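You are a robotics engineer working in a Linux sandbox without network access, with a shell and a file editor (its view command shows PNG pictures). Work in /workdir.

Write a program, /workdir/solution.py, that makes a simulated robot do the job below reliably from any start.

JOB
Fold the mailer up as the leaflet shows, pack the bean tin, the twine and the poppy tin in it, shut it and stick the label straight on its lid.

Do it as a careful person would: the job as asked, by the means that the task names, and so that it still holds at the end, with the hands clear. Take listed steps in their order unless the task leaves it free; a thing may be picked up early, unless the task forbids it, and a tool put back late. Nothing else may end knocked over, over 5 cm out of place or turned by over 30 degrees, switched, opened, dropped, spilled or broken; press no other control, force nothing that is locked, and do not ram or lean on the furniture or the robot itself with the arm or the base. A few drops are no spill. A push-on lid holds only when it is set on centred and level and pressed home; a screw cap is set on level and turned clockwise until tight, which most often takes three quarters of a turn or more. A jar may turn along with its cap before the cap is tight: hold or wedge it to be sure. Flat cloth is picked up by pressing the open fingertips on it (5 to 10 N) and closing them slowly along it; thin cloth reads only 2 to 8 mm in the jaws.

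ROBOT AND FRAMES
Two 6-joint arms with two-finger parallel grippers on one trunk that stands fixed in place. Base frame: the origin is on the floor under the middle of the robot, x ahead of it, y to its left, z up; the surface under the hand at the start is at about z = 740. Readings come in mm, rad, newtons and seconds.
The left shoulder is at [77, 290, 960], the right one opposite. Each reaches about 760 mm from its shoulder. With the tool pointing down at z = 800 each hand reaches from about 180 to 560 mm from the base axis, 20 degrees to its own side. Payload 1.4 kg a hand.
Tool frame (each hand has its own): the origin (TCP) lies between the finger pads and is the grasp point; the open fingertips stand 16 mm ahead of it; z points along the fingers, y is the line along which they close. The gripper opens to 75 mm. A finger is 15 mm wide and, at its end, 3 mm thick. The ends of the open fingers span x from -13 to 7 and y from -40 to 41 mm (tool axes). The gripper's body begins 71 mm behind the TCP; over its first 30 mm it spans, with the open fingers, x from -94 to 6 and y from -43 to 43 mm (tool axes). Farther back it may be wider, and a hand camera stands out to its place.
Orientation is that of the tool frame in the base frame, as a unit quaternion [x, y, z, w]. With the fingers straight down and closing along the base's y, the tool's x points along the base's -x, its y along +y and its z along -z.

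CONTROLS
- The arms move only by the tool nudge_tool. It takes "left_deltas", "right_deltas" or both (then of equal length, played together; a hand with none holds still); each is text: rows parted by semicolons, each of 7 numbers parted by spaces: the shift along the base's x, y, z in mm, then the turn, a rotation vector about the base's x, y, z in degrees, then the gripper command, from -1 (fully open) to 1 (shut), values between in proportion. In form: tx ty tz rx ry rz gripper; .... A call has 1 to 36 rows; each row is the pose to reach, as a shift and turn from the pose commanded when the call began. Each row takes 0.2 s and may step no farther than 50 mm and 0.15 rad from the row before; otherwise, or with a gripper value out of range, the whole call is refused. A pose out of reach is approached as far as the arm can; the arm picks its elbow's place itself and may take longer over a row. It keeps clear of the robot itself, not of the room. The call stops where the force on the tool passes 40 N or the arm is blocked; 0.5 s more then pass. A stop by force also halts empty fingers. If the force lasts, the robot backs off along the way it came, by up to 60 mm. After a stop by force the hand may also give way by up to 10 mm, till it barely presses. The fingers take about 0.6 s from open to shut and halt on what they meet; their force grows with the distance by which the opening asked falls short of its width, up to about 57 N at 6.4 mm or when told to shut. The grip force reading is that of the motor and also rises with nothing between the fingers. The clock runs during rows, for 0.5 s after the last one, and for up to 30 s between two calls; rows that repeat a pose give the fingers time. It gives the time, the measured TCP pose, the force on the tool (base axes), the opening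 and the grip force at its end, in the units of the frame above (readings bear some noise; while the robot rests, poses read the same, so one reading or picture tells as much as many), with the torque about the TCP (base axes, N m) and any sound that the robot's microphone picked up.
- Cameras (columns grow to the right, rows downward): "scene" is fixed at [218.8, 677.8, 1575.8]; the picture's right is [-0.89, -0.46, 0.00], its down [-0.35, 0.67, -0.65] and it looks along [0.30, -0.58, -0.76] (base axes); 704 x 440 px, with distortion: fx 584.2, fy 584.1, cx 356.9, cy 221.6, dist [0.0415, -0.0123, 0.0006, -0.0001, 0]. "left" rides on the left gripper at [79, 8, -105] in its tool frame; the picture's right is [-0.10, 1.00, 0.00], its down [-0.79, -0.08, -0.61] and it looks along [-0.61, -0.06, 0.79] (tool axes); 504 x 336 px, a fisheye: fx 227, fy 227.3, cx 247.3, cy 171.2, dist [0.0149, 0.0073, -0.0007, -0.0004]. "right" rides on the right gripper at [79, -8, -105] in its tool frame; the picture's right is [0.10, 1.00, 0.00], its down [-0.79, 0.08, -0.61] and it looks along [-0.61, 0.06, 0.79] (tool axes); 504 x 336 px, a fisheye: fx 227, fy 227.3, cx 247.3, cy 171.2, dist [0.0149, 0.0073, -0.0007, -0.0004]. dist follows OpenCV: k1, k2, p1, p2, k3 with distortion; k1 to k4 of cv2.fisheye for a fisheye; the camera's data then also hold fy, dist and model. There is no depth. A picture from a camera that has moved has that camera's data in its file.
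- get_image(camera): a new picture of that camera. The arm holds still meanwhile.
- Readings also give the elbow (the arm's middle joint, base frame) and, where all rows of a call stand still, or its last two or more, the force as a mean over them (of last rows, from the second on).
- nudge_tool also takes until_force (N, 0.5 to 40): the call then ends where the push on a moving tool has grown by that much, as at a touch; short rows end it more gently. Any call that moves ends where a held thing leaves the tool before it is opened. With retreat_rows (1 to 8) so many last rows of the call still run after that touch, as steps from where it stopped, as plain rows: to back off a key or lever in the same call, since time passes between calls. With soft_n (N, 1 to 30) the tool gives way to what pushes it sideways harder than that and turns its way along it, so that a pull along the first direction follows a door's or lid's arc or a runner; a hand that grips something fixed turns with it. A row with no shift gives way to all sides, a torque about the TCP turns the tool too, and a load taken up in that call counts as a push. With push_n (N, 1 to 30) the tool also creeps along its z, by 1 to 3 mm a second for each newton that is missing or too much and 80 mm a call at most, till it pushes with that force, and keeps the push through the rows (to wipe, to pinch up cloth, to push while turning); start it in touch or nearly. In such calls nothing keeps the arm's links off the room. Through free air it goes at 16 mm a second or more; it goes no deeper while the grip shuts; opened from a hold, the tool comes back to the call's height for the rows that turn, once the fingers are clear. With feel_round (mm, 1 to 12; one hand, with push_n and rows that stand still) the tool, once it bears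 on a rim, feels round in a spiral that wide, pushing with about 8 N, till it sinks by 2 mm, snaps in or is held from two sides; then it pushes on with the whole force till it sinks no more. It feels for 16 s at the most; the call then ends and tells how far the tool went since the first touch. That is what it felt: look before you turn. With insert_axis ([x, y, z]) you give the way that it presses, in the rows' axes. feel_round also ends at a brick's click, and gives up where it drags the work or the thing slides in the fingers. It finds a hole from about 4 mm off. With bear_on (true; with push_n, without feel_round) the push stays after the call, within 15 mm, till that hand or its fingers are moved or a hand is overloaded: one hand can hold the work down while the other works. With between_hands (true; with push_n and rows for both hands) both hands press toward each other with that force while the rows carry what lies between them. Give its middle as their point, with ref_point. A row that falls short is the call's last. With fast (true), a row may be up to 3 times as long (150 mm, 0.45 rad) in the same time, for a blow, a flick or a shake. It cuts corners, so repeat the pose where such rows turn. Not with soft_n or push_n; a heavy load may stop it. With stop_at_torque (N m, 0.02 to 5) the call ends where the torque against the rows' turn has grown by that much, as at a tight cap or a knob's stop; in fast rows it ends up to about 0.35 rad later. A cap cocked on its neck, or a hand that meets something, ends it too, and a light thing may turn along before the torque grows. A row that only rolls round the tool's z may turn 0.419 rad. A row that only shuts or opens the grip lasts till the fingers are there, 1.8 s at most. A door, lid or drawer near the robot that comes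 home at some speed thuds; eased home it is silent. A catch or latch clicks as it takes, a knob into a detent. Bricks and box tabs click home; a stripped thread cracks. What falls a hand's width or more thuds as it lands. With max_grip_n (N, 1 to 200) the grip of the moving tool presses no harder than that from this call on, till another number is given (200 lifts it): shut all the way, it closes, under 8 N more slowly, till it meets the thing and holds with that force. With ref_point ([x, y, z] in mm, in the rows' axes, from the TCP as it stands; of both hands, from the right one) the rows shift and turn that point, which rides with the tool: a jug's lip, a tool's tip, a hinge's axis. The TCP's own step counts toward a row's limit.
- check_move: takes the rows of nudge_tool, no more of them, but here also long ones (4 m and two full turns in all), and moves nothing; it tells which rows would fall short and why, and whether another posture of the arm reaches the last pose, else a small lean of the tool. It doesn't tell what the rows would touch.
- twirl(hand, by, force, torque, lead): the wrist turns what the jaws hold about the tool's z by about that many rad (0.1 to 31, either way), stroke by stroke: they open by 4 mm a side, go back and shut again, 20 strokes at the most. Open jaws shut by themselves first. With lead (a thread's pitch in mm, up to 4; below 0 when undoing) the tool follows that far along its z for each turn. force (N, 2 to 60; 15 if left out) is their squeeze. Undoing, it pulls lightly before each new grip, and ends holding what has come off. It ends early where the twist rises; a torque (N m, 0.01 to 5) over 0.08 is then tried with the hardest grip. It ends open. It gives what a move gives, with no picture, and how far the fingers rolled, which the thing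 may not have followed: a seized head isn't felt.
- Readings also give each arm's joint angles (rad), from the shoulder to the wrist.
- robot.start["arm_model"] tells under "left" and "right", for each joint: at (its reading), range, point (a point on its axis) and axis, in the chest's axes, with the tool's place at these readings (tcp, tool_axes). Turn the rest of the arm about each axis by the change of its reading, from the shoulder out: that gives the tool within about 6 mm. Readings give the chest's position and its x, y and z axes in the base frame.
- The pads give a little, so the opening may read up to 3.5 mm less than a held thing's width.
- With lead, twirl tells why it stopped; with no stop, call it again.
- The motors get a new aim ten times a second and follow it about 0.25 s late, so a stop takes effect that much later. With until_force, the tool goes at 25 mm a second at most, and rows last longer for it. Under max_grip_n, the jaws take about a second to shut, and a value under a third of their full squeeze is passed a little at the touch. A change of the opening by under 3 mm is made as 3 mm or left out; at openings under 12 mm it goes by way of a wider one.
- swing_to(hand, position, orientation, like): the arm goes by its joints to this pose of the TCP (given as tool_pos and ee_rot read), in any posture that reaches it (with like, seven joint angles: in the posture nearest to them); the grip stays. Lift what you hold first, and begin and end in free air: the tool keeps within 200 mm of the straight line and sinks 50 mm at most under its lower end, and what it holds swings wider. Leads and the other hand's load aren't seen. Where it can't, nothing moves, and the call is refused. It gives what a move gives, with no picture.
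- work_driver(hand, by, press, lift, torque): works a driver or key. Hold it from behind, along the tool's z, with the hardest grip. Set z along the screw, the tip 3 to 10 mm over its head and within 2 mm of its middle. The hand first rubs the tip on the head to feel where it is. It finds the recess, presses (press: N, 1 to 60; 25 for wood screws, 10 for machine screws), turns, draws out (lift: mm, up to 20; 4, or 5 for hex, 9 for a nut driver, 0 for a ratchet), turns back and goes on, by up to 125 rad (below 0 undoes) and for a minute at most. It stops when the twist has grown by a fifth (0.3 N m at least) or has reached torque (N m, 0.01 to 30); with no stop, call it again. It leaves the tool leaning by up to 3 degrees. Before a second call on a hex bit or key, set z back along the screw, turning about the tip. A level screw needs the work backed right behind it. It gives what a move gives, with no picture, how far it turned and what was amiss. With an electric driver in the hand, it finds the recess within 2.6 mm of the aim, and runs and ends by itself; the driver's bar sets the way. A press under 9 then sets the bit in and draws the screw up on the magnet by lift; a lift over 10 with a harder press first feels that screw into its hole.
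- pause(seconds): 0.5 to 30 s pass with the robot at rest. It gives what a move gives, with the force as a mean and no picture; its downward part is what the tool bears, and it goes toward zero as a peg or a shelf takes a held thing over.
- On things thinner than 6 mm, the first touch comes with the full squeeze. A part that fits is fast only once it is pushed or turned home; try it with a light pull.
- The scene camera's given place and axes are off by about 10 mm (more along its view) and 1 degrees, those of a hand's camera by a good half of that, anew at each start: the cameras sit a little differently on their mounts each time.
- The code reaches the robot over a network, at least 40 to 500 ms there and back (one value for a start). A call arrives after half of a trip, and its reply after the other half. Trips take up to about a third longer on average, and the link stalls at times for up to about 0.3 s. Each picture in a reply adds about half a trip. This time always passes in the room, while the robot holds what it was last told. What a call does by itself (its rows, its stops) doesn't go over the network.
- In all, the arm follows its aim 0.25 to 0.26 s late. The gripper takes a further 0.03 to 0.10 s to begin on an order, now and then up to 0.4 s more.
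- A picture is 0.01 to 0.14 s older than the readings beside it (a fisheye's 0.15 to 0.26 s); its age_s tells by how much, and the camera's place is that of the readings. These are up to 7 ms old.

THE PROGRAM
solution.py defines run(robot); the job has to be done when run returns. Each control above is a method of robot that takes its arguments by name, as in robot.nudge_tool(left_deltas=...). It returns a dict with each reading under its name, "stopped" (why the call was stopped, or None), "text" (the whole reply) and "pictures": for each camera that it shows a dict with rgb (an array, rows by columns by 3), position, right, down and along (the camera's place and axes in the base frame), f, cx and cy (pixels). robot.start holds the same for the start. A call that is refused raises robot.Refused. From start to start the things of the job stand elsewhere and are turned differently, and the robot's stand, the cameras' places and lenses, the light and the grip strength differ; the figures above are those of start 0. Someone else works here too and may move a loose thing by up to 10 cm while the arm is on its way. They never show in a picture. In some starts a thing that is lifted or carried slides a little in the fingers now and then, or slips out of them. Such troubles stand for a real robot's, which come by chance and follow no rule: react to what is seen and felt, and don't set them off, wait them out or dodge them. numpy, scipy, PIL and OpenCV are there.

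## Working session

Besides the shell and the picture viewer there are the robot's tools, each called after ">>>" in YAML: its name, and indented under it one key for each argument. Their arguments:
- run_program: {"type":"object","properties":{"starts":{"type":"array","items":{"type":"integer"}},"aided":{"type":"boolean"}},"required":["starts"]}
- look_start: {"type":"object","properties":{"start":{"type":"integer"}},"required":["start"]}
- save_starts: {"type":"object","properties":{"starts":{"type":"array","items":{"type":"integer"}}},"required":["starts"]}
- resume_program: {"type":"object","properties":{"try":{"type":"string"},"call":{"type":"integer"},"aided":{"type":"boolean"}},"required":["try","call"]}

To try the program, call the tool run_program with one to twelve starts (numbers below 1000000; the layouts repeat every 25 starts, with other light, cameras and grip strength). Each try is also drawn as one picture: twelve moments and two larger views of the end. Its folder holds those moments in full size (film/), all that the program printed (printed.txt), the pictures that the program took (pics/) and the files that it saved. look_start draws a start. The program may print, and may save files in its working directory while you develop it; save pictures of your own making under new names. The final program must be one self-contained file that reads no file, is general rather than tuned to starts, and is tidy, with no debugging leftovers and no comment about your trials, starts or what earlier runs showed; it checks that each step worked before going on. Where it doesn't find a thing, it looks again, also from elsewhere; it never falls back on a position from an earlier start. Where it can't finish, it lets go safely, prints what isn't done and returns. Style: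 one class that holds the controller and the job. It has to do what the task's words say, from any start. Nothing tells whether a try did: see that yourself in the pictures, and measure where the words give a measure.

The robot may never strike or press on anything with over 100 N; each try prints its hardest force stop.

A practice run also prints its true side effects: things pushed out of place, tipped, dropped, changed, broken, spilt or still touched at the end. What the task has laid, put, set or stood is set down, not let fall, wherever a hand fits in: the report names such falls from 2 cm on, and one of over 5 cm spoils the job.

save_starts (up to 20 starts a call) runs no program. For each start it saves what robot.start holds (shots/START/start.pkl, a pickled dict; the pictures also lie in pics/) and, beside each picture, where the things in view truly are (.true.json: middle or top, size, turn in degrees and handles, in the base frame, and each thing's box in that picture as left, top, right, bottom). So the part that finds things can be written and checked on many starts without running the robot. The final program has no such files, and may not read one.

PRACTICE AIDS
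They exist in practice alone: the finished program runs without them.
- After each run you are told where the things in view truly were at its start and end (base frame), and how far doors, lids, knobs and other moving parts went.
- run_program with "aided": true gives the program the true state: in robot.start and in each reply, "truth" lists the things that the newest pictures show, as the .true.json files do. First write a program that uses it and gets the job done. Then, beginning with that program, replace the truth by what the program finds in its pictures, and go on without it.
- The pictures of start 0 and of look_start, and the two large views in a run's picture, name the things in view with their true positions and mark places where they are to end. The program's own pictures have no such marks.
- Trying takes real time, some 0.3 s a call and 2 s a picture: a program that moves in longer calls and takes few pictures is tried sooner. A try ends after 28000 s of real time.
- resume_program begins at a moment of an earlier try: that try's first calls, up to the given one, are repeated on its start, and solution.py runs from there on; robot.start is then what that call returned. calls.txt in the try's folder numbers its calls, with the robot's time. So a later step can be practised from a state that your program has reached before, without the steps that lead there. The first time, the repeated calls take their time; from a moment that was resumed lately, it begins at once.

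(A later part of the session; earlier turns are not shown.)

```bash
cd /workdir/src; cat p3_control.py p3a_tables.py
```

```text
# ---------------------------------------------------------------- the controller and the job

def step(at=None, lean=None, **more):
    """A waypoint in the mailer's frame, with y outward on the moving hand's side; see MailerJob.waypoint."""
    return dict(at=at, lean=lean, **more)


def wait(rows):
    return step(rows=rows)


# Stances (fingertips, lean) from which a hand's camera sees the mailer.
LOW_VIEW = (-15, 175, 170), (8, 8, -75)
HIGH_VIEW = (-30, 205, 235), (8, 28, -75)
FRONT_VIEW = (-70, 150, 235), (15, 15, -40)
LABEL_VIEW = (25, 65, 185), (0, 33, -90)
# Places (ahead, outward) from which a hand's camera overlooks its own side of the table.
OVERLOOKS = (300, 300), (480, 300), (390, 420)
UNKNOWNS = {'left': np.arange(42), 'right': np.arange(42, 84), 'scene': np.arange(84, 90)}


class MailerJob:
    def __init__(self, robot):
        self.robot = robot
        self.reading = robot.start
        self.random = np.random.default_rng(1)
        self.casts = {}
        self.clicks = 0
        self.reviving = False
        self.sights = []
        self.guess = np.zeros(90)
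        self.guess_size = np.r_[ERROR_SIZES, ERROR_SIZES, [15] * 3, [0.025] * 3]
        self.calibration = self.guess.copy()
        self.state = flat_state(0, 0, 0)
        self.locked = {}
        self.holder = self.carried = None
        self.things = {}
        self.arms = {}
        for hand in HANDS:
            self.arms[hand] = Record(lag=FRICTION_LAG, bias=FRICTION_BIAS, trails=[], lean=(0, 0, 0), gap=FULL_GAP,
                                     astray=True, extra=np.zeros(3))
            self.take_over(hand)

    # ------------------------------------------------------------ readings

    def read_pose(self, hand):
        return (np.array(self.reading[hand + '_tool_pos'], float),
                Rotation.from_quat(self.reading[hand + '_ee_rot']).as_matrix())

    def read_joints(self, hand):
        """The joint angles, and for each the way it last moved (it trails its command)."""
        joints = inverse(hand, *self.read_pose(hand))[0]
        return joints, np.tanh((inverse(hand, *self.arms[hand].sent)[0] - joints) / 0.008)

    def errors(self, hand):
        return self.calibration[UNKNOWNS[hand]]

    def pose(self, hand):
        """Where the fingertips are, and the tool's axes."""
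        return true_pose(hand, self.errors(hand), *self.read_joints(hand))

    def opening(self, hand):
        return self.reading[hand + '_opening']

    def take_over(self, hand):
        """Go on from where the arm stands."""
        arm = self.arms[hand]
        arm.sent = self.read_pose(hand)
        arm.joints, arm.motion, arm.load = self.read_joints(hand)[0], np.zeros(6), np.zeros(6)
        arm.goal = self.pose(hand)

    def anchor(self, hand, turned=False):
        """Make the place where the fingertips have come to rest their goal."""
        arm = self.arms[hand]
        tip, turn = self.pose(hand)
        arm.goal = tip, turn if turned else arm.goal[1]
        arm.joints = self.solve(hand, *arm.goal, arm.motion)

    # ------------------------------------------------------------ moving

    def solve(self, hand, tip, turn, motion):
        """Joint readings at which the fingertips really have this pose."""
        turn = within_reach(hand, tip, turn)
        aim, aim_turn = tip - turn @ TIP, turn
        for _ in range(3):
            got, got_turn = true_pose(hand, self.errors(hand), inverse(hand, aim, aim_turn)[0], motion)
            aim, aim_turn = aim + (tip - turn @ TIP) - (got - got_turn @ TIP), turn @ got_turn.T @ aim_turn
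        tip = aim + aim_turn @ TIP
        turn = within_reach(hand, tip, aim_turn)
        joints, margin = inverse(hand, tip - turn @ TIP, turn)
        if margin < -0.3:
            raise RuntimeError(f'the {hand} hand cannot reach {np.round(tip)}')
        return joints

    def play(self, hand, plan, **options):
        """Run through (joints, gap, load), commanding ahead by the joints' friction and by their give under the load."""
        arm, rows = self.arms[hand], []
        for joints, gap, load in plan:
            arm.motion = np.clip(arm.motion + (joints - arm.joints) / 0.002, -1, 1)
            arm.joints, arm.gap, arm.load = joints, gap, load
            ahead = joints + arm.bias + arm.motion * arm.lag + tip_jacobian(hand, joints) @ load / STIFFNESS
            pose = clear_of_trunk(*forward(hand, np.clip(ahead, JOINT_LOW + 0.01, JOINT_HIGH - 0.01)))
            rows.append((*pose, 1 - 2 * gap / FULL_GAP))
        for _ in range(12):
            if not rows:
                return True
            rows = short_rows(arm.sent, rows)
            batch, rows = rows[:36], rows[36:]
            deltas = ';'.join(' '.join(f'{value:.2f}' for value in (
                *(place - arm.sent[0]), *np.degrees(rotvec(turn @ arm.sent[1].T)), grip)) for place, turn, grip in batch)
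            self.reading = self.robot.nudge_tool(**{hand + '_deltas': deltas}, **options)
            stopped, text = self.reading['stopped'], self.reading['text']
            self.clicks += text.count('click')
            poses, arm.sent = [arm.sent, *batch], batch[-1][:2]
            slipped = re.search(r'row (\d+).*left the tool', text)
            short = re.search(r'out of reach.*?row (\d+).*?short by ([\d.]+) mm', text)
            if stopped:
                arm.sent, arm.astray = self.read_pose(hand), True
                self.press_again(OTHER[hand])
                if not slipped:
                    break
                rows = batch[int(slipped[1]) - 1:] + rows
            elif short:
                row, arm.astray = int(short[1]), True
                arm.sent = short_of(*poses[row - 1:row + 1], float(short[2]))
                rows = batch[row:] + rows
        sent = arm.sent
        self.take_over(hand)
        arm.sent = sent
        return False

    def press_again(self, hand):
        """A stop of either hand makes both go slack."""
        arm = self.arms[hand]
        arm.sent, arm.astray = self.read_pose(hand), True
        if arm.load.any() and not self.reviving:
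            self.reviving = True
            self.play(hand, [(arm.joints, arm.gap, arm.load * share) for share in (0.5, 1)])
            self.reviving = False

    def glide(self, hand, *waypoints, **options):
        """Straight lines through waypoints in the room.

        Each may give: tip, turn, gap, load (force and torque to press with), pace (mm a row) and least rows.
        """
        arm, plan = self.arms[hand], []
        pose, gap, load, joints, motion = arm.goal, arm.gap, arm.load, arm.joints, arm.motion
        for point in waypoints:
            goal = np.array(point.get('tip', pose[0]), float), point.get('turn', pose[1])
            gap, new_load = point.get('gap', gap), np.r_[point.get('load', load), 0, 0, 0][:6]
            count = max(int(strides(pose, goal, point.get('pace', 10), 0.1)) + 1, point.get('rows', 1))
            for k, part in enumerate(between(pose, goal, count), 1):
                before, joints = joints, self.solve(hand, *part, motion)
                motion = np.clip(motion + (joints - before) / 0.002, -1, 1)
                plan.append((joints, gap, load + (new_load - load) * k / count))
            pose, load = goal, new_load
        arm.goal = pose
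        return self.play(hand, plan, **options)

    def sweep(self, hand, joints, gap=None):
        """Through free air, evenly in all joints."""
        arm = self.arms[hand]
        poses = [forward(hand, part) for part in np.linspace(arm.joints, joints, 11)]
        count = int(10 * max(strides(a, b, 40, 0.12) for a, b in zip(poses, poses[1:]))) + 1
        arm.goal = true_pose(hand, self.errors(hand), joints, np.zeros(6))
        return self.play(hand, [(part, arm.gap if gap is None else gap, np.zeros(6))
                                for part in [*np.linspace(arm.joints, joints, count + 1)[1:], joints]])

    def swing(self, hand, place, turn):
        """Let the robot itself plan the way; this also makes its commanded pose known."""
        like = np.insert(inverse(hand, place, turn)[0], 2, 0)
        self.reading = self.robot.swing_to(hand=hand, position=place.tolist(), like=like.tolist(),
                                           orientation=Rotation.from_matrix(turn).as_quat().tolist())
        self.take_over(hand)
        if not self.reading['stopped']:
            self.arms[hand].sent = place, turn
        self.arms[hand].astray = False

    def travel(self, hand, tip, turn, gap=None):
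        if self.arms[hand].astray:
            place, axes = self.read_pose(hand)
            with suppress(self.robot.Refused):
                self.swing(hand, place + (25 if place[2] < 940 else -25) * UP, axes)
        return self.sweep(hand, self.solve(hand, np.asarray(tip, float), turn, np.zeros(6)), gap)

    def slide(self, hand, end, turn, press):
        """Draw what the fingertips are on along the table, pushing harder for as long as they lag."""
        way, push = unit(end - self.arms[hand].goal[0]), 0.35 * press
        self.glide(hand, dict(load=-press * UP, rows=3))
        for _ in range(4):
            self.glide(hand, dict(load=push * way - press * UP), dict(tip=end, turn=turn, pace=12), {})
            lag = (end - self.pose(hand)[0]) @ way
            if lag < 6:
                break
            push += min(2, 0.07 * lag)
        self.anchor(hand)

    def park(self, hand):
        self.travel(hand, [270, 430 * SIDE[hand], 985], leaning((0, 0, 0)))

    def spread_arms(self):
        """Swing both arms out of the scene camera's view of the table."""
        for hand in HANDS:
            outward = 112 * SIDE[hand]
            self.travel(hand, shoulder(hand) + 280 * level(outward) + 25 * UP, yawed(outward) @ leaning((0, 0, 0)))

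    # ------------------------------------------------------------ moving about the mailer

    def site(self, hand):
        """Origin and axes of the mailer's frame; for the right hand it is mirrored."""
        return np.r_[self.state[:2], TABLE + CARD / 2], yawed(self.state[5]) * [1, SIDE[hand], 1]

    def waypoint(self, hand, at=None, lean=None, push=None, twist=NO_PUSH, finger=0, **more):
        """A step as a waypoint in the room.

        `at` is where the middle of the fingertips is to be, or with `finger`, the point
        that far along the closing line; `push` and `twist` are what the hand presses with.
        """
        arm, side = self.arms[hand], SIDE[hand]
        origin, axes = self.site(hand)
        if lean is not None:
            arm.lean = lean
        more['turn'] = axes @ leaning(arm.lean) * [1, side, 1]
        if at is not None:
            more['tip'] = origin + axes @ at - more['turn'][:, 1] * side * finger
        if push is not None:
            more['load'] = np.r_[axes @ push, side * axes @ twist]
        return more

    def move(self, hand, *steps, **options):
        return self.glide(hand, *(self.waypoint(hand, **one) for one in steps), **options)

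    def fly(self, hand, at, lean, gap=None, finger=0):
        point = self.waypoint(hand, at, lean, finger=finger)
        return self.travel(hand, point['tip'], point['turn'], gap)

    def insist(self, hand, one):
        """A step with the extra push (4 N at most) that the lag in the steps before has asked for."""
        arm = self.arms[hand]
        point = self.waypoint(hand, **one)
        point['load'] = point['load'] + np.r_[arm.extra, 0, 0, 0]
        self.glide(hand, point, {})
        slopes = tip_jacobian(hand, arm.joints)[:, :3]
        give = 1000 * slopes.T @ (slopes / STIFFNESS[:, None]) + 1.5 * np.eye(3)
        lag = arm.goal[0] - self.pose(hand)[0]
        extra = arm.extra + 0.7 * np.linalg.solve(give, unit(lag) * max(0, np.linalg.norm(lag) - 2))
        arm.extra = unit(extra) * min(4, np.linalg.norm(extra))

    def where(self, hand):
        """The fingertips in the mailer's frame."""
        origin, axes = self.site(hand)
        return axes.T @ (self.pose(hand)[0] - origin)

    def rise(self, hand, height):
        """Stop pressing and go up, drawing back as far as the arm's reach demands."""
        tip, turn = self.arms[hand].goal
        top, back = np.r_[tip[:2], max(tip[2], TABLE + height)], level(heading(shoulder(hand) - tip))
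        top = max((top + back * k for k in range(0, 130, 10)), key=lambda place: min(0, reach_margin(hand, place, turn)))
        self.glide(hand, dict(load=NO_PUSH), dict(tip=top, pace=25))

    def bear_down(self, hand, force):
        """Press down and stay so; friction in the joints may trip the force stop, then press less."""
        for less in (0, 3, 6):
            if self.move(hand, step(push=(0, 0, less - force), rows=3)):
                return

    def hold_down(self, hand, at, lean, force, gap, height):
        self.fly(hand, (*at, height), lean, gap)
        self.move(hand, step((*at, 12), pace=20), step((*at, 3), pace=4))
        self.bear_down(hand, force)

    def until(self, what, done, act, tries=3):
        """Act till `done` holds."""
        for attempt in range(tries):
            if done():
                return
            act(attempt)
        if not done():
            raise RuntimeError(what)

# ---------------------------------------------------------------- paths of the fingertips

# What the right hand passes low over, beside the blank.
HAND_ROOM = [(-140, 0), (-140, -185), (-65, -185), (-65, -292), (65, -292), (65, -200), (420, -175), (420, 0)]
# Gripping a flat panel between its edge and its face: (the hand's tilt, where the load bears, gap).
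PRISE_STEPS = (-3.3, 0, 75), (-2.6, 10, 70), (-2.1, 15, 65), (-1.6, 20, 61), (-1, 20, 57), (-0.3, 20, 53)
# Back wall: (angle, distance behind the card, lean), then (angle, radius, distance, lean, push, drag to the crease).
BACK_SWEEP = ((20, 27, (30, 65, 0)), (40, 25, (25, 68, 10)), (60, 20, (15, 68, 15)), (80, 16, (10, 62, 10)),
              (100, 13, (8, 50, 0)), (120, 7, (0, 35, 0)))
BACK_PRESS = ((130, 170, 7, (-5, 25, 0), 1, 1), (135, 120, 6, (-6, 22, 0), 1.4, 1.4), (136, 80, 6, (-6, 22, 0), 2.2, 2.2),
              (138, 58, 5, (-6, 22, 0), 3, 2), (152, 58, 4, (-3, 18, 0), 5), (165, 58, 3, (0, 12, 0), 7),
              (172, 58, 2, (0, 12, 0), 11))
BACK_RELEASE = ((165, 58, 3, (0, 12, 0), 2), (138, 70, 8, (-6, 22, 0), 0), (120, 130, 10, (-8, 35, 0), 0),
                (100, 200, 16, (5, 50, 0), 0), (80, 230, 25, (10, 55, 0), 0))
# Ears: (angle, distance behind the card, lean).
EAR_SWEEP = {'front': ((0, 6, (20, 15, -90)), (30, 9, (20, 30, -90)), (60, 11, (12, 40, -85)), (90, 10, (8, 42, -80)),
                       (120, 9, (6, 42, -80)), (145, 8, (5, 38, -80)), (160, 8, (5, 30, -80))),
             'back': ((0, 10, (0, 45, 10)), (30, 8, (0, 47, 25)), (60, 7, (10, 45, 35)), (90, 6, (20, 45, 40)),
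                      (120, 4, (25, 48, 40)), (145, 5, (30, 45, 40)), (167, 5, (35, 42, 40)))}
# Side walls: (outer, top and inner crease, radius on the inner wall, lean, gap, push, drag).
ROLL_X = -12
ROLL_PATH = ((65, 5, 28, 15, 55, 30, 0.5, 0), (88, 8, 30, 15, 55, 60, 1, 0), (90, 20, 32, 15, 55, 70, 4),
             (90, 40, 34, 15, 55, 70, 5), (90, 60, 36, 17, 55, 70, 5), (90, 78, 40, 23, 48, 65, 4),
             (90, 84, 55, 31, 32, 48, 3), (90, 88, 70, 39, 14, 33, 2), (90, 88, 82, 45, 5, 26, 1))
RIDGE_LEAN = 15, 20, -50
# A strip that is bent already: (outer crease, radius on the outer wall, lean, gap, push).
STRADDLE_PATH = ((60, 55, 52, 75, 1), (75, 52, 45, 75, 1.5), (90, 48, 35, 75, 2), (90, 42, 20, 60, 2), (90, 36, 10, 45, 1.5),
                 (90, 32, 5, 26, 1))
ROLLED = {'outer': 89.7, 'top': 82, 'inner': 98, 'front_ear': 89.6, 'back_ear': 89.6}

# Goods: the hand's pitch and heading, the gap that frees the thing, and the way down into the mailer (place, tilt).
# The twine shoves the bean tin against the back wall, which leaves room for the tuck flap.
PACKING = {'bean tin': (16, -90, 55, ((12, 32, 57, 20), (23, 32, 26, 20), (27, 32, 14, 20))),
           'twine': (15, 0, 64, ((-18, 28, 55, 0), (-31, 28, 30, 0), (-30, 28, 9, 0), (-18, 28, 10, 5), (-6, 28, 10, 7),
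                                 (-6, 28, 10, 7), (-13, 28, 4, 2))),
           'poppy tin': (20, 0, 57, ((-13, -42, 55, 0), (-10, -42, 15, 0), (-9, -42, 3, 0)))}
# Wings: (angle, radius, gap, push, distance behind the card).
WING_SWEEP = ((0, 50, 75, 1.5, 6), (25, 50, 75, 1.5, 6), (50, 50, 75, 1.5, 5), (75, 50, 75, 1.5, 3),
              (100, 48, 75, 1.5, 3), (120, 46, 70, 1.5, 3), (140, 44, 50, 1, 2))
# Lid between the fingers: (lid, tuck flap, radius on the flap, gap, tool pitch, push on the flap, push on the lid).
LID_SWING = ((36, 112, 43, 44, 20, 2, 1.6), (45, 113, 42, 44, 25, 2.2, 2), (53, 114, 42, 44, 29, 2.3, 2.2),
             (60, 114, 41, 44, 33, 2.3, 2.2), (66, 112, 39, 44, 36, 2.2, 2.2))
LID_DRAG = 14       # how far an upright lid draws the mailer along
# Lid under the back finger: (lid, radius, gap, tool pitch, push).
LID_PRESS = ((73, 80, 44, 22, 4), (77, 80, 60, 12, 4.5), (82, 81, 75, 6, 4.5), (88, 83, 75, 3, 4.5),
             (90, 85, 75, 3, 7), (90, 85, 75, 3, 12))
# Label: the corner's way up and toward the label's middle.
PEEL = ((10, 1), (20, 4), (32, 9), (45, 15), (60, 22), (80, 30), (110, 40))
CORNER = np.array([14 - LABEL_LENGTH / 2, LABEL_WIDTH / 2 - 11, 0])
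LID_HEIGHT = 75


def label_arc(angle, corner):
    """The held corner of a label that slopes at this angle, with its far edge in place on the lid."""
    return np.array([46 - 77 * np.cos(np.radians(angle)), CORNER[1] * corner, LID_HEIGHT + 2 + 77 * np.sin(np.radians(angle))])
```

```bash
cd /workdir/src; cat p4_see.py p5_goods.py
```

```text
    # ------------------------------------------------------------ seeing

    def arm_spheres(self, hand):
        """Balls (x, y, z, radius) that cover an arm."""
        place, turn, points, _ = chain(hand, self.read_joints(hand)[0])
        links = np.vstack([np.linspace(points[k], points[k + 1], 6) for k in (1, 2, 3)])
        half = self.opening(hand) / 2
        parts = np.array([(-44, 0, -140, 45), (-44, 0, -85, 62), (-20, 0, -35, 28 + half / 2), (0, half, 0, 16),
                          (0, -half, 0, 16), (85, 0, -113, 30), (35, 0, -116, 20)])
        return np.vstack([np.c_[links, np.full(len(links), 55)], np.c_[place + parts[:, :3] @ turn.T, parts[:, 3]]])

    def camera_pose(self, sight, calibration):
        values = calibration[UNKNOWNS[sight.camera]]
        if sight.camera == 'scene':
            return sight.given[0] + values[:3], rotation(values[3:]) @ sight.given[1]
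        return hand_camera(sight.camera, values, *true_pose(sight.camera, values, *sight.given))

    def see(self, camera):
        """A new picture with its colour layers and the camera's pose."""
        picture = self.robot.get_image(camera=camera)['pictures'][camera]
        view = Record(camera=camera, lens={key: picture[key] for key in ('model', 'dist', 'f', 'fy', 'cx', 'cy')})
        if camera == 'scene':
            left, _, right = np.linalg.svd(np.column_stack([picture[key] for key in ('right', 'down', 'along')]))
            view.given, view.doubt = (np.array(picture['position'], float), left @ right), (1, 0.001)
        else:
            view.given = self.read_joints(camera)
            view.doubt = (4, 0.012) if self.arms[camera].load.any() else (1, 0.003)
        if not any(sight.camera == camera for sight in self.sights):
            view.doubt = 15, 0.025 if camera == 'scene' else 0.07
        view.eye, view.axes = self.camera_pose(view, self.calibration)
        if self.casts.get(camera) is None:
            self.casts[camera] = colour_cast(view, picture['rgb'])
        vars(view).update(colour_layers(picture['rgb'], 0 if self.casts[camera] is None else self.casts[camera]))
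        view.usable = usable_part(view)
        view.arms = np.vstack([self.arm_spheres(hand) for hand in HANDS if hand != camera])
        return view

    def overlook(self, hand, ahead, outward, roll=0):
        """A picture of the table from high over a place on the hand's own side."""
        self.travel(hand, [ahead, outward * SIDE[hand], 960], yawed(roll * SIDE[hand]) @ leaning((3, 0, 0)), 0)
        return self.see(hand)

    def angle(self, crease):
        return self.state[SLOT[crease]]

    def expect(self, angles):
        for crease, angle in angles.items():
            self.state[SLOT[crease]] = angle

    def estimate(self, views, unsure):
        """Fit the mailer to pictures; `unsure` gives the range of the creases that may have changed much."""
        state = self.state.copy()
        spread = np.r_[12, 12, 0.7, 0.6, 0.6, 4, 0.3, np.full(len(PARTS) - 1, 4.)]
        spread[[SLOT[hand + ' top'] for hand in HANDS]] = 0.3
        for crease in unsure:
            spread[SLOT[crease]] = 10
        for crease, angle in self.locked.items():
            state[SLOT[crease]], spread[SLOT[crease]] = angle, 0.2
        for reaches in ((12, 7), (7, 4, 3)):
            for crease, (low, high) in unsure.items():
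                trials = np.tile(state, (int((high - low) / 4) + 2, 1))
                trials[1:, SLOT[crease]] = np.linspace(low, high, len(trials) - 1)
                if crease == 'base':
                    trials[:, SLOT['back']] = np.maximum(trials[:, SLOT['back']], trials[:, SLOT['base']])
                often_hidden = crease.endswith(('ear', 'wing'))
                state = best_state(views, trials, 0.4 * often_hidden * np.abs(trials[:, SLOT[crease]] - self.angle(crease)))
            fit = fit_edges(views, state, spread, reaches)
            state = fit.state
        return fit

    def look(self, hand, stance=HIGH_VIEW, unsure=None):
        """Find the mailer's place and folds anew, if need be from elsewhere and all over the table."""
        unsure = {crease: span for crease, span in (unsure or {}).items() if crease not in self.locked}
        for where in (stance, FRONT_VIEW, HIGH_VIEW):
            self.fly(hand, *where)
            views = [self.see(camera) for camera in (hand, OTHER[hand], 'scene')]
            fit, known = self.estimate(views, unsure), self.state
            for view in (views[0], views[2]):
                if fit.share < 0.55:
                    self.state = search_table(view, known, range(-60, 61, 5))
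                    fit = max(fit, self.estimate(views, unsure), key=lambda one: one.found)
            self.state = known
            if fit.share >= 0.55 and fit.found > 40:
                self.state = fit.state
                return
        raise RuntimeError('the mailer cannot be made out')

    # ------------------------------------------------------------ calibration on the flat mailer

    def misfit(self, sight, calibration):
        """Weighted gap between where the model puts a camera and where its picture of the blank does."""
        x, y, yaw = calibration[sight.blank]
        eye, axes = self.camera_pose(sight, calibration)
        return sight.weight @ np.r_[eye - [x, y, 0] - yawed(yaw) @ sight.eye, rotvec(axes @ (yawed(yaw) @ sight.axes).T)]

    def measure_blank(self, view):
        """The camera's pose as the outline of the flat blank tells it."""
        view.doubt = 20, 0.08
        fit = fit_edges([view], self.state, np.zeros(len(SLOT)), (20, 14, 9, 5, 3, 3))
        if fit.share < 0.7:
            seen = search_table(view, self.state, range(-12, 13, 3))
            turn = yawed(self.state[5] - seen[5])
            view.eye, view.axes = self.state[:3] + turn @ (view.eye - seen[:3]), turn @ view.axes
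            fit = fit_edges([view], self.state, np.zeros(len(SLOT)), (20, 14, 9, 5, 3, 3))
        return fit

    def learn(self, view):
        """Add a picture of the flat blank to the calibration."""
        fit = self.measure_blank(view)
        if fit.share < 0.7 or fit.found < 60:
            return False
        view, back = corrected(view, fit.camera), yawed(-self.state[5])
        cover = fit.camera_cover + np.diag([0.4] * 3 + [0.0015] * 3) ** 2
        sight = Record(camera=view.camera, given=view.given, blank=len(self.guess) - np.array([3, 2, 1]),
                       eye=back @ (view.eye - [*self.state[:2], 0]), axes=back @ view.axes,
                       weight=np.linalg.cholesky(np.linalg.inv(cover)).T)
        sight.columns = np.r_[UNKNOWNS[view.camera], sight.blank]
        nudges = np.diag(self.guess_size)[sight.columns] / 100
        sight.slopes = np.column_stack([self.misfit(sight, self.calibration + nudge) - self.misfit(sight, self.calibration - nudge)
                                        for nudge in nudges]) * 50
        self.sights.append(sight)
        self.adjust()
        return True

    def adjust(self):
        """Robust least squares over all sights for both arms, the scene camera and the blank's places."""
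        for forgiving in (False, True):
            normal, pull = np.eye(len(self.guess)), (self.guess - self.calibration) / self.guess_size
            misfits = [self.misfit(sight, self.calibration) for sight in self.sights]
            scatter = max(1, np.median([misfit @ misfit for misfit in misfits]) / 5)
            for sight, misfit in zip(self.sights, misfits):
                weight = 1 / (scatter + misfit @ misfit / 60) if forgiving else 1
                normal[np.ix_(sight.columns, sight.columns)] += weight * sight.slopes.T @ sight.slopes
                pull[sight.columns] -= weight * sight.slopes.T @ misfit
            self.calibration = self.calibration + np.linalg.solve(normal, pull) * self.guess_size
        self.state = flat_state(*self.calibration[-3:])

    def safe_pose(self, hand, joints):
        """Whether the hand is well off the table, the label feeder, the leaflet and the trunk."""
        place, turn = forward(hand, joints)
        x, y, z = (place + HAND_CORNERS @ turn.T).T
        return bool(np.all((z > np.where((y > 160) | (x < 205), 885, 800)) & (x < 610)))

    def viewpoint(self, hand):
        """Joint angles for a picture of the blank from a random side, safely reached."""
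        centre, axes = self.site('left')
        for _ in range(3000):
            tip = centre + axes @ self.random.uniform((-60, -130, 65), (140, 130, 180))
            turn = yawed(heading(tip - shoulder(hand))) @ leaning(self.random.uniform((-8, -42, -105), (40, 42, 105)))
            joints, margin = inverse(hand, tip - turn @ TIP, turn)
            eye, camera = hand_camera(hand, np.zeros(42), tip, turn)
            x, y, _ = axes.T @ (eye + camera[:, 2] * (TABLE - eye[2]) / min(camera[2, 2], -0.1) - centre)
            if margin > 0.08 and camera[2, 2] < -0.55 and eye[2] > 860 and -60 < x < 240 and abs(y) < 150 and all(
                    self.safe_pose(hand, part) for part in np.linspace(self.arms[hand].joints, joints, 12)[1:]):
                return joints
        raise RuntimeError('there is no room to look at the mailer')

    def learn_friction(self, hand):
        """How far each joint trails its command in either direction."""
        arm = self.arms[hand]
        arm.trails.append((arm.motion, inverse(hand, *arm.sent)[0] - self.read_joints(hand)[0]))
        motions, trails = np.moveaxis(arm.trails, 0, -1)
        low, high = (np.array([np.median([*trails[k][motions[k] * sign > 0.9], FRICTION_BIAS[k] + sign * FRICTION_LAG[k]])
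                               for k in range(6)]) for sign in (-1, 1))
        arm.bias, arm.lag = (high + low) / 2, (high - low) / 2

    def find_blank(self):
        """The flat mailer as the scene camera sees it with the arms out of the way, or else as a hand's camera does."""
        for camera in ('scene', 'scene', 'right', 'left'):
            self.spread_arms()
            view = self.see(camera) if camera == 'scene' else self.overlook(camera, 340, 30)
            state = search_table(view, flat_state(400, 0, 0), range(-180, 180, 5))
            fit = fit_edges([view], state, np.r_[20, 20, 0, 0, 0, 5, np.zeros(len(PARTS))], (12, 8, 5, 3, 3))
            if fit.share > 0.6 and fit.found > 80:
                self.state = fit.state
                return view
        raise RuntimeError('the flat mailer is not found')

    def calibrate(self, counts):
        """Picture the flat blank from many sides; begin again if it is moved meanwhile."""
        view = self.find_blank()
        for _ in range(3):
            before = list(self.sights), self.guess, self.guess_size, self.calibration
            place = self.state[[0, 1, 5]]
            self.guess, self.calibration = np.r_[self.guess, place], np.r_[self.calibration, place]
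            self.guess_size = np.r_[self.guess_size, 50, 50, 5]
            self.learn(view)
            learnt = [self.calibrate_hand(hand, count) for hand, count in counts.items()]
            assumed = self.state
            view = self.find_blank()
            if all(learnt) and np.all(np.abs(self.state - assumed)[[0, 1, 5]] < (4, 4, 1.2)):
                return view
            self.sights, self.guess, self.guess_size, self.calibration = before
            view = self.find_blank()
        raise RuntimeError('the arms cannot be calibrated')

    def calibrate_hand(self, hand, count):
        self.park(OTHER[hand])
        self.travel(hand, [350, 130 * SIDE[hand], 940], leaning((0, 0, 0)), FULL_GAP)
        good = 0
        for _ in range(2 * count):
            if good < count:
                self.sweep(hand, self.viewpoint(hand))
                self.learn_friction(hand)
                good += self.learn(self.see(hand))
        self.travel(hand, [350, 130 * SIDE[hand], 960], leaning((0, 0, 0)))
        self.travel(hand, [300, 300 * SIDE[hand], 985], leaning((0, 0, 0)))
        return good == count

    def survey_table(self, view):
        """How far the table is free behind the mailer in this view, and its near and right edges as seen from above."""
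        x, y = map_points()[:, 0, 0], map_points()[0, :, 1]
        lane = table_top(view)[x > 600][:, (y > -130) & (y < 60)]
        above = self.overlook('right', 400, 290, 90)
        wood = table_top(above) & (from_above(above, above.wood) > 0.5)
        columns, rows = wood[:, (y > -360) & (y < -210)].T, wood[(x > 340) & (x < 650)]
        self.table = Record(near=np.percentile(x[columns[columns.any(1)].argmax(1)], 25),
                            right=np.median(y[rows[rows.any(1)].argmax(1)]),
                            far=np.percentile(x[x > 600][lane.argmin(0)], 35) - MAP_CELL / 2)
    # ------------------------------------------------------------ finding the goods and the label

    def spot(self, view, name):
        """The best match for a thing in a picture, or None."""
        mask, sure = colour_of(view, name)
        if name == 'twine':
            card = np.zeros(mask.shape, np.uint8)
            lines = sight_lines(view, np.c_[columns, rows])
            card[rows, columns] = np.isfinite(depths(panel_frames(self.state), view.eye, lines)).any(0)
            mask &= cv2.dilate(card, np.ones((9, 9), np.uint8)) == 0
        fits = []
        for contour in blobs(mask, sure & mask):
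            fit = fit_shape(view, contour, GOODS.get(name, LABEL))
            x, y, _ = fit.place
            sides = (150, 580) if name == 'label' else (self.table.right - 60, 330)
            if self.table.near - 30 < x < self.table.far + 70 and sides[0] < y < sides[1] and (x < self.table.far or y < -200):
                fits.append(fit)
        return min(fits, key=lambda fit: fit.miss, default=None)

    def search(self, name, tolerance=14):
        """Look for a thing with the scene camera, then from above its side of the table; False if it is not found."""
        hand = 'left' if name == 'label' else 'right'
        best = self.spot(self.see('scene'), name)
        for place in sorted(OVERLOOKS, key=lambda place: abs(place[0] - best.place[0]) if best else 0):
            if best is None or best.miss > 3.3:
                seen = self.spot(self.overlook(hand, *place), name)
                best = min(filter(None, (best, seen)), key=lambda fit: fit.miss, default=None)
        if best is None or best.miss > tolerance:
            return False
        self.things[name] = best
        return True

    def find(self, name):
        if not self.search(name):
            raise RuntimeError(f'the {name} is not found')

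    def footprint(self, name, margin=0):
        thing, shape = self.things[name], GOODS.get(name, FEEDER)
        corners = cv2.convexHull(np.float32(shape[:, :2]))[:, 0]
        corners = corners * (1 + margin / np.abs(corners).max(0))
        return corners @ yawed(thing.yaw)[:2, :2].T + thing.place[:2]

    def distance_map(self, without, outlines=()):
        """For each place on the table, the distance to the mailer, the other goods and these outlines."""
        taken = drawn([*panel_outlines(self.state), *outlines,
                       *(self.footprint(name) for name in self.things if name != without)])
        return cv2.distanceTransform(1 - taken, cv2.DIST_L2, 5) * MAP_CELL

    # ------------------------------------------------------------ handling the goods

    def grasp(self, name, pitches):
        """Tool axes for taking a thing across its width, or None if it is out of reach or hemmed in."""
        thing = self.things[name]
        others = [np.float32(self.footprint(other)) for other in self.things if other != name]
        others += [np.float32(outline[:, :2]) for outline in panel_outlines(self.state) if outline[:, 2].max() > TABLE + 25]
        for pitch in pitches:
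            choices = []
            for yaw in range(-105, 106, 15) if name == 'twine' else (thing.yaw - 180, thing.yaw, thing.yaw + 180):
                turn = yawed(yaw) @ leaning((pitch, 0, 0))
                tip = thing.place + 4 * UP
                margin = min(reach_margin('right', tip - turn[:, 2] * back, turn) for back in (0, 110))
                room = min((-cv2.pointPolygonTest(other, (tip + turn[:, 1] * k)[:2].tolist(), True)
                            for other in others for k in (-37, 37)), default=99)
                corners = tip + (HAND_CORNERS - TIP) @ turn.T
                if margin > 0.04 and room > 5 and corners[:, 0].min() > TRUNK_FRONT + 10:
                    choices.append((min(margin, 0.4) + min(room, 30) / 100, yaw, turn))
            if choices:
                return max(choices)[2]
        return None

    def drag_pose(self, name):
        """Tool axes with which the shut fingertips reach the top of a thing."""
        return reaching('right', [self.things[name].place + 8 * UP], 90)[1]

    def hover(self, name, pitches):
        """Stand over a thing till the hand's camera confirms its place; gives the grasp, if there is one."""
        for _ in range(5):
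            before, grasp = self.things[name], self.grasp(name, pitches)
            turn = self.drag_pose(name) if grasp is None else grasp
            self.travel('right', before.place + 25 * UP - 100 * turn[:, 2], turn, FULL_GAP)
            seen = self.spot(self.see('right'), name)
            if seen is None or seen.miss > 8:
                self.rise('right', 220)
                self.find(name)
                continue
            self.things[name] = seen
            if np.linalg.norm(seen.place - before.place) < 12 and (name == 'twine' or abs(wrapped(seen.yaw - before.yaw, 180)) < 12):
                return self.grasp(name, pitches)
        raise RuntimeError(f'the {name} does not show clearly')

    def free_place(self, name, outlines, cost):
        """The best place within easy reach where a thing is clear of all else."""
        points = map_points()
        x, y = points[..., 0], points[..., 1]
        reach = np.linalg.norm(points[..., :2] - shoulder('right')[:2], axis=-1)
        allowed = ((reach > 250) & (reach < 528) & (y < -60) & (y > self.table.right + 40)
                   & (x > max(self.table.near + 45, 290)) & (x < self.table.far - 50))
        crowding = np.maximum(0, 48 - self.distance_map(name, outlines))
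        return points.reshape(-1, 3)[np.where(allowed, cost(points) + 30 * crowding, np.inf).argmin()]

    def draw_nearer(self, name):
        """Slide a thing to a free place nearer by with the fingertips on its top."""
        start, turn = self.things[name].place, self.drag_pose(name)
        free = self.distance_map(name)

        def cost(points):
            passing = [sample(free, ((start + (points - start) * part)[..., :2] - MAP_CORNER)[..., ::-1] / MAP_CELL)
                       for part in (0.3, 0.5, 0.75)]
            return (np.linalg.norm(points - [430, -320, TABLE], axis=-1) + 0.5 * np.linalg.norm(points - start, axis=-1)
                    + 6 * np.maximum(0, 40 - np.min(passing, axis=0)))

        goal, top = self.free_place(name, [], cost), GOODS[name][:, 2].max() * UP
        touch = level(heading(start - shoulder('right'))) * (-14 if name == 'twine' else 0) + top
        self.travel('right', start + touch + 25 * UP - 45 * turn[:, 2], turn, 0)
        self.glide('right', dict(tip=start + touch + 12 * UP), dict(tip=start + touch, pace=4))
        self.slide('right', goal + touch, turn, 9)
        self.rise('right', 90)
        self.things[name].place = goal

    def holding(self):
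        return 40 < self.opening('right') < 60

    def pick(self, name, pitches):
        """Take a thing by its sides and lift it."""
        for _ in range(7):
            turn = self.hover(name, pitches)
            if turn is None:
                self.draw_nearer(name)
                continue
            tip = self.things[name].place + 4 * UP
            self.glide('right', dict(tip=tip + 45 * UP, turn=turn, pace=20), dict(tip=tip + 22 * UP, pace=6), {})
            drift = (self.pose('right')[0] - self.arms['right'].goal[0]) * [0.6, 0.6, 0]
            self.glide('right', dict(tip=tip - drift, pace=4), dict(gap=0, rows=6), max_grip_n=22)
            if self.holding():
                self.glide('right', dict(tip=tip + 38 * UP))
            if self.holding():
                self.carried = name, turn
                return
            self.glide('right', dict(gap=FULL_GAP, rows=4), dict(tip=tip + 60 * UP), max_grip_n=200)
        raise RuntimeError(f'the {name} cannot be picked up')

    def set_aside(self, outlines=()):
        """Set the thing in the hand down at a free place; if it is lost on the way, find where it lies."""
        (name, turn), self.carried = self.carried, None
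        goal = self.free_place(name, outlines, lambda points: np.linalg.norm(points - [560, -380, TABLE], axis=-1))
        above = np.r_[goal[:2], self.arms['right'].goal[0][2]]
        self.glide('right', dict(tip=above, turn=yawed(-heading(turn[:, 2])) @ turn, pace=20))
        if self.holding():
            self.glide('right', dict(tip=goal + 12 * UP, pace=6), dict(tip=goal + 2 * UP, pace=3), dict(load=-2 * UP, rows=2))
            self.things[name] = Record(place=goal, yaw=0)
        lost = not self.holding()
        self.glide('right', dict(gap=68, rows=4), dict(load=NO_PUSH), dict(tip=goal + 60 * UP, pace=15), max_grip_n=200)
        if lost:
            self.rise('right', 220)
            self.find(name)

    def clear_away(self, outlines):
        """Set the goods that lie within these outlines, or awkwardly, down beside them."""
        zone = drawn(outlines)
        for attempt in range(8):
            in_the_way = [name for name in GOODS if (drawn([self.footprint(name, 4)]) & zone).any()
                          or attempt < 3 and self.grasp(name, [12]) is None]
            if not in_the_way:
                return
            self.pick(min(in_the_way, key=lambda name: np.linalg.norm(self.things[name].place - shoulder('right'))), (16, 23, 30))
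            self.set_aside(outlines)
        raise RuntimeError('the goods cannot be cleared away')
```

```bash
cd /workdir/runs; ls 103_start12 103_start15 | head -40; sed -n 1,70p 103_start15/dbg.txt | cut -c1-260
```

```text
103_start12:
calls.txt
dbg.txt
film
film.png
log.pkl
pics
printed.txt
solution.py
st

103_start15:
calls.txt
dbg.txt
film
film.png
log.pkl
pics
printed.txt
solution.py
st
6 park l [-248. -347.  241.] err [ 5.  3. -3.] op 75 x=479 y=32 yaw=-123
  learn failed 47 left
calibrated {'left': '46.2', 'right': '0.6', 'scene': '0.1'} [ 466.1   45.3 -122.1] ([479.0, 32.0, 741.0], 237.0)
    left lag [ 7.  29.6 18.6 18.9 18.8 17.8] bias [ 0.6 -2.6 -3.4  0.9  1.8 -0.1] foot [  5.6 -10.2  -4.5] cam [-1.7 -5.   1.4]
    right lag [ 6.4 27.2 15.5 14.6 17.  18.5] bias [-1.4 -5.1  1.6 -3.6  0.3  0.5] foot [-7.7  8.2 -2.2] cam [0.5 2.5 2.9]
61 overlook r [ 317. -121.  215.] err [-3.  0. -3.] op 0 x=466 y=45
namespace(near=np.float64(312.0), right=np.float64(-484.0), far=np.float64(794.4))
65 spot bean tin scene (array([ 564.9, -283.8]), 44, np.float64(3.0)) err (array([2.6, 3. ]), 1)
66 spot twine scene (array([ 742.5, -389.8]), 58, np.float64(3.0)) err (array([3.1, 1.3]), 48)
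67 spot poppy tin scene (array([ 467.6, -434.6]), -22, np.float64(2.6)) err (array([2.9, 1.1]), 2)
68 spot label scene (array([589.7, 277.5]), -1, np.float64(4.4)) err (array([0.8, 3. ]), 1)
69 overlook l [-215. -123.  212.] err [ 9.  1. -6.] op 0 
70 spot label left (array([539.6, 280.6]), -3, np.float64(4.3)) err (array([-49.3,   6.1]), -1)
71 overlook l [-280. -259.  226.] err [-3.  4.  8.] op 0 
72 spot label left (array([556.3, 265.2]), -3, np.float64(4.9)) err (array([-32.6,  -9.3]), -1)
74 spot label left None err None
75 park l [-221. -379.  238.] err [ 1. -9. -6.] op 0 
77 spot bean tin right (array([ 566.6, -286.4]), 44, np.float64(1.1)) err (array([4.3, 0.4]), 1)
81 set_aside r [ 313. -303.   34.] err [ 2.  2. -7.] op 48 
85 spot twine right (array([ 749.9, -390. ]), -49, np.float64(1.1)) err (array([10.5,  1.2]), -59)
87 draw_nearer r [ 223. -461.   22.] err [-1. -2.  7.] op 0 
   >> 88 ['stopped in row 3 (right hand): the arm was blocked (hand on something outside); the commanded pose is now the measured one']
93 spot twine right (array([ 515.3, -296.5]), -27, np.float64(1.1)) err (array([ 3.9, -1.2]), -36)
104 LOOK r 462 0.67  | off:  | 
106 park l [-219. -371.  249.] err [ 5. -1.  5.] op 0 
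   >> 111 ['heard: thud, thud']
115 rise r [ 443. -125.  101.] err [ 6. -2.  3.] op 0 x=432 y=-210 yaw=-64
119 LOOK r 446 0.77  | off: x+2 y-3 | 
126 rise r [-306.  -88.   99.] err [ 0. -4.  0.] op 0 x=319 y=-39 yaw=-34
130 LOOK r 417 0.65  | off:  | 
137 rise r [ 256. -103.   98.] err [ 3. -7. -0.] op 0 x=430 y=-4 yaw=-17
141 LOOK r 440 0.62  | off: Louter-16 | 
146 rise r [-97. -17. 101.] err [ 2. -5.  2.] op 0 x=393 y=-48 yaw=-6
150 LOOK r 438 0.61  | off: x+2 | 
155 rise r [ -64. -119.   98.] err [ 3. -5. -1.] op 0 x=384 y=-63 yaw=-1
159 LOOK r 437 0.58  | off: x+2 | 
calibrated {'left': '54.6', 'right': '0.9', 'scene': '0.1'} [382.9 -70.2  -1.8] ([396.0, -75.0, 742.0], -2.0)
    left lag [ 6.7 30.1 16.2 17.4 18.1 17.8] bias [ 0.8 -3.  -0.4  0.4  0.8 -0.2] foot [ 7.4 -3.  -4.3] cam [-3.5 -0.3  0.2]
    right lag [ 6.3 26.1 14.4 16.1 17.  18. ] bias [-1.4 -4.5 -1.4 -1.8 -0.   0. ] foot [-9.3  2.  -1.8] cam [1.  2.9 2.7]
224 prepare l [-31. 203. 238.] err [-1. -2.  3.] op 75 y=-70
MARK prepare call 224 real 386
228 LOOK r 597 0.96  | off:  | 
237 look r [-15. 179. 169.] err [-0.  4. -1.] op 75 front=22 x=379
240 LOOK r 599 0.95 front=21 | off: y-1 | 
247 grip r [ -1. 219.  -0.] err [-1.  4. -3.] op 70 F [-4.  1. 25.] y=-73
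248 grip r [ -1. 219.  -0.] err [-1.  7. -3.] op 67 F [-5.  2. 23.] y=-75
255 look r [-15. 177. 171.] err [-0.  2.  1.] op 75 Rinner=21
258 LOOK r 599 0.96 Rinner=19 | off:  | 
263 grip l [ -6. 218.  -6.] err [-5.  1. -6.] op 75 F [-2.  0. 21.] 
264 grip l [ -8. 219.  -6.] err [-7.  1. -6.] op 75 F [-1. -2. 19.] 
265 grip l [ -8. 218.  -7.] err [-7.  3. -7.] op 72 F [-2.  1. 21.] y=-73
266 grip l [ -8. 218.  -6.] err [-7.  6. -6.] op 69 F [ 0.  1. 20.] 
270 look l [-16. 175. 171.] err [-1.  0.  1.] op 75 Linner=23 x=376 y=-71
273 LOOK l 624 0.98 Linner=19 | off: Linner-3 | 
282 grip r [100. 124.  -3.] err [ 6. -2. -3.] op 64 F [ 5. -1. 14.] 
283 grip r [ 95. 124.  -1.] err [ 0. -0. -1.] op 74 F [ 4. -1. 16.] x=367
291 look r [-13. 173. 176.] err [ 2. -2.  6.] op 75 back=16 x=371 tilt=15
294 LOOK r 600 0.96 back=14 base=15 | off: x-4 | 
MARK break_creases call 295 real 510
297 hold_down l [31. 17.  3.] err [-1. -3.  0.] op 0 x=368 tilt=3
298 bear_down l [28. 20. -4.] err [-4. -0. -7.] op 0 F [ 7. -4. 17.] tilt=0
302 LOOK r 414 0.86 back=15 | off:  | 
   >> 306 ['right hand out of reach, approached as far as the arm can: row 32 (row 32: the arm would meet the other arm; short by 7.0 mm and 0.0 rad)']
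307 fold_front_wall r [-11.  18.  48.] err [-5. -2. -4.] op 43 front=129
308 fold_front_wall r [-82.  18. 119.] err [ 4. -2.  5.] op 60 front=71
314 LOOK r 389 0.87 front=72 | off: x+2 | 
315 rise l [ 18.  30. 150.] err [ 3. -4.  1.] op 0 x=371 tilt=16
MARK raise_front_wall call 315 real 555
318 hold_down l [-12. 201.   4.] err [-6.  3.  1.] op 53 Linner=6 Ltop=-5 x=368 tilt=0
319 bear_down l [-18. 204.  -2.] err [-12.   6.  -5.] op 52 F [ 2. -0. 22.] 
```

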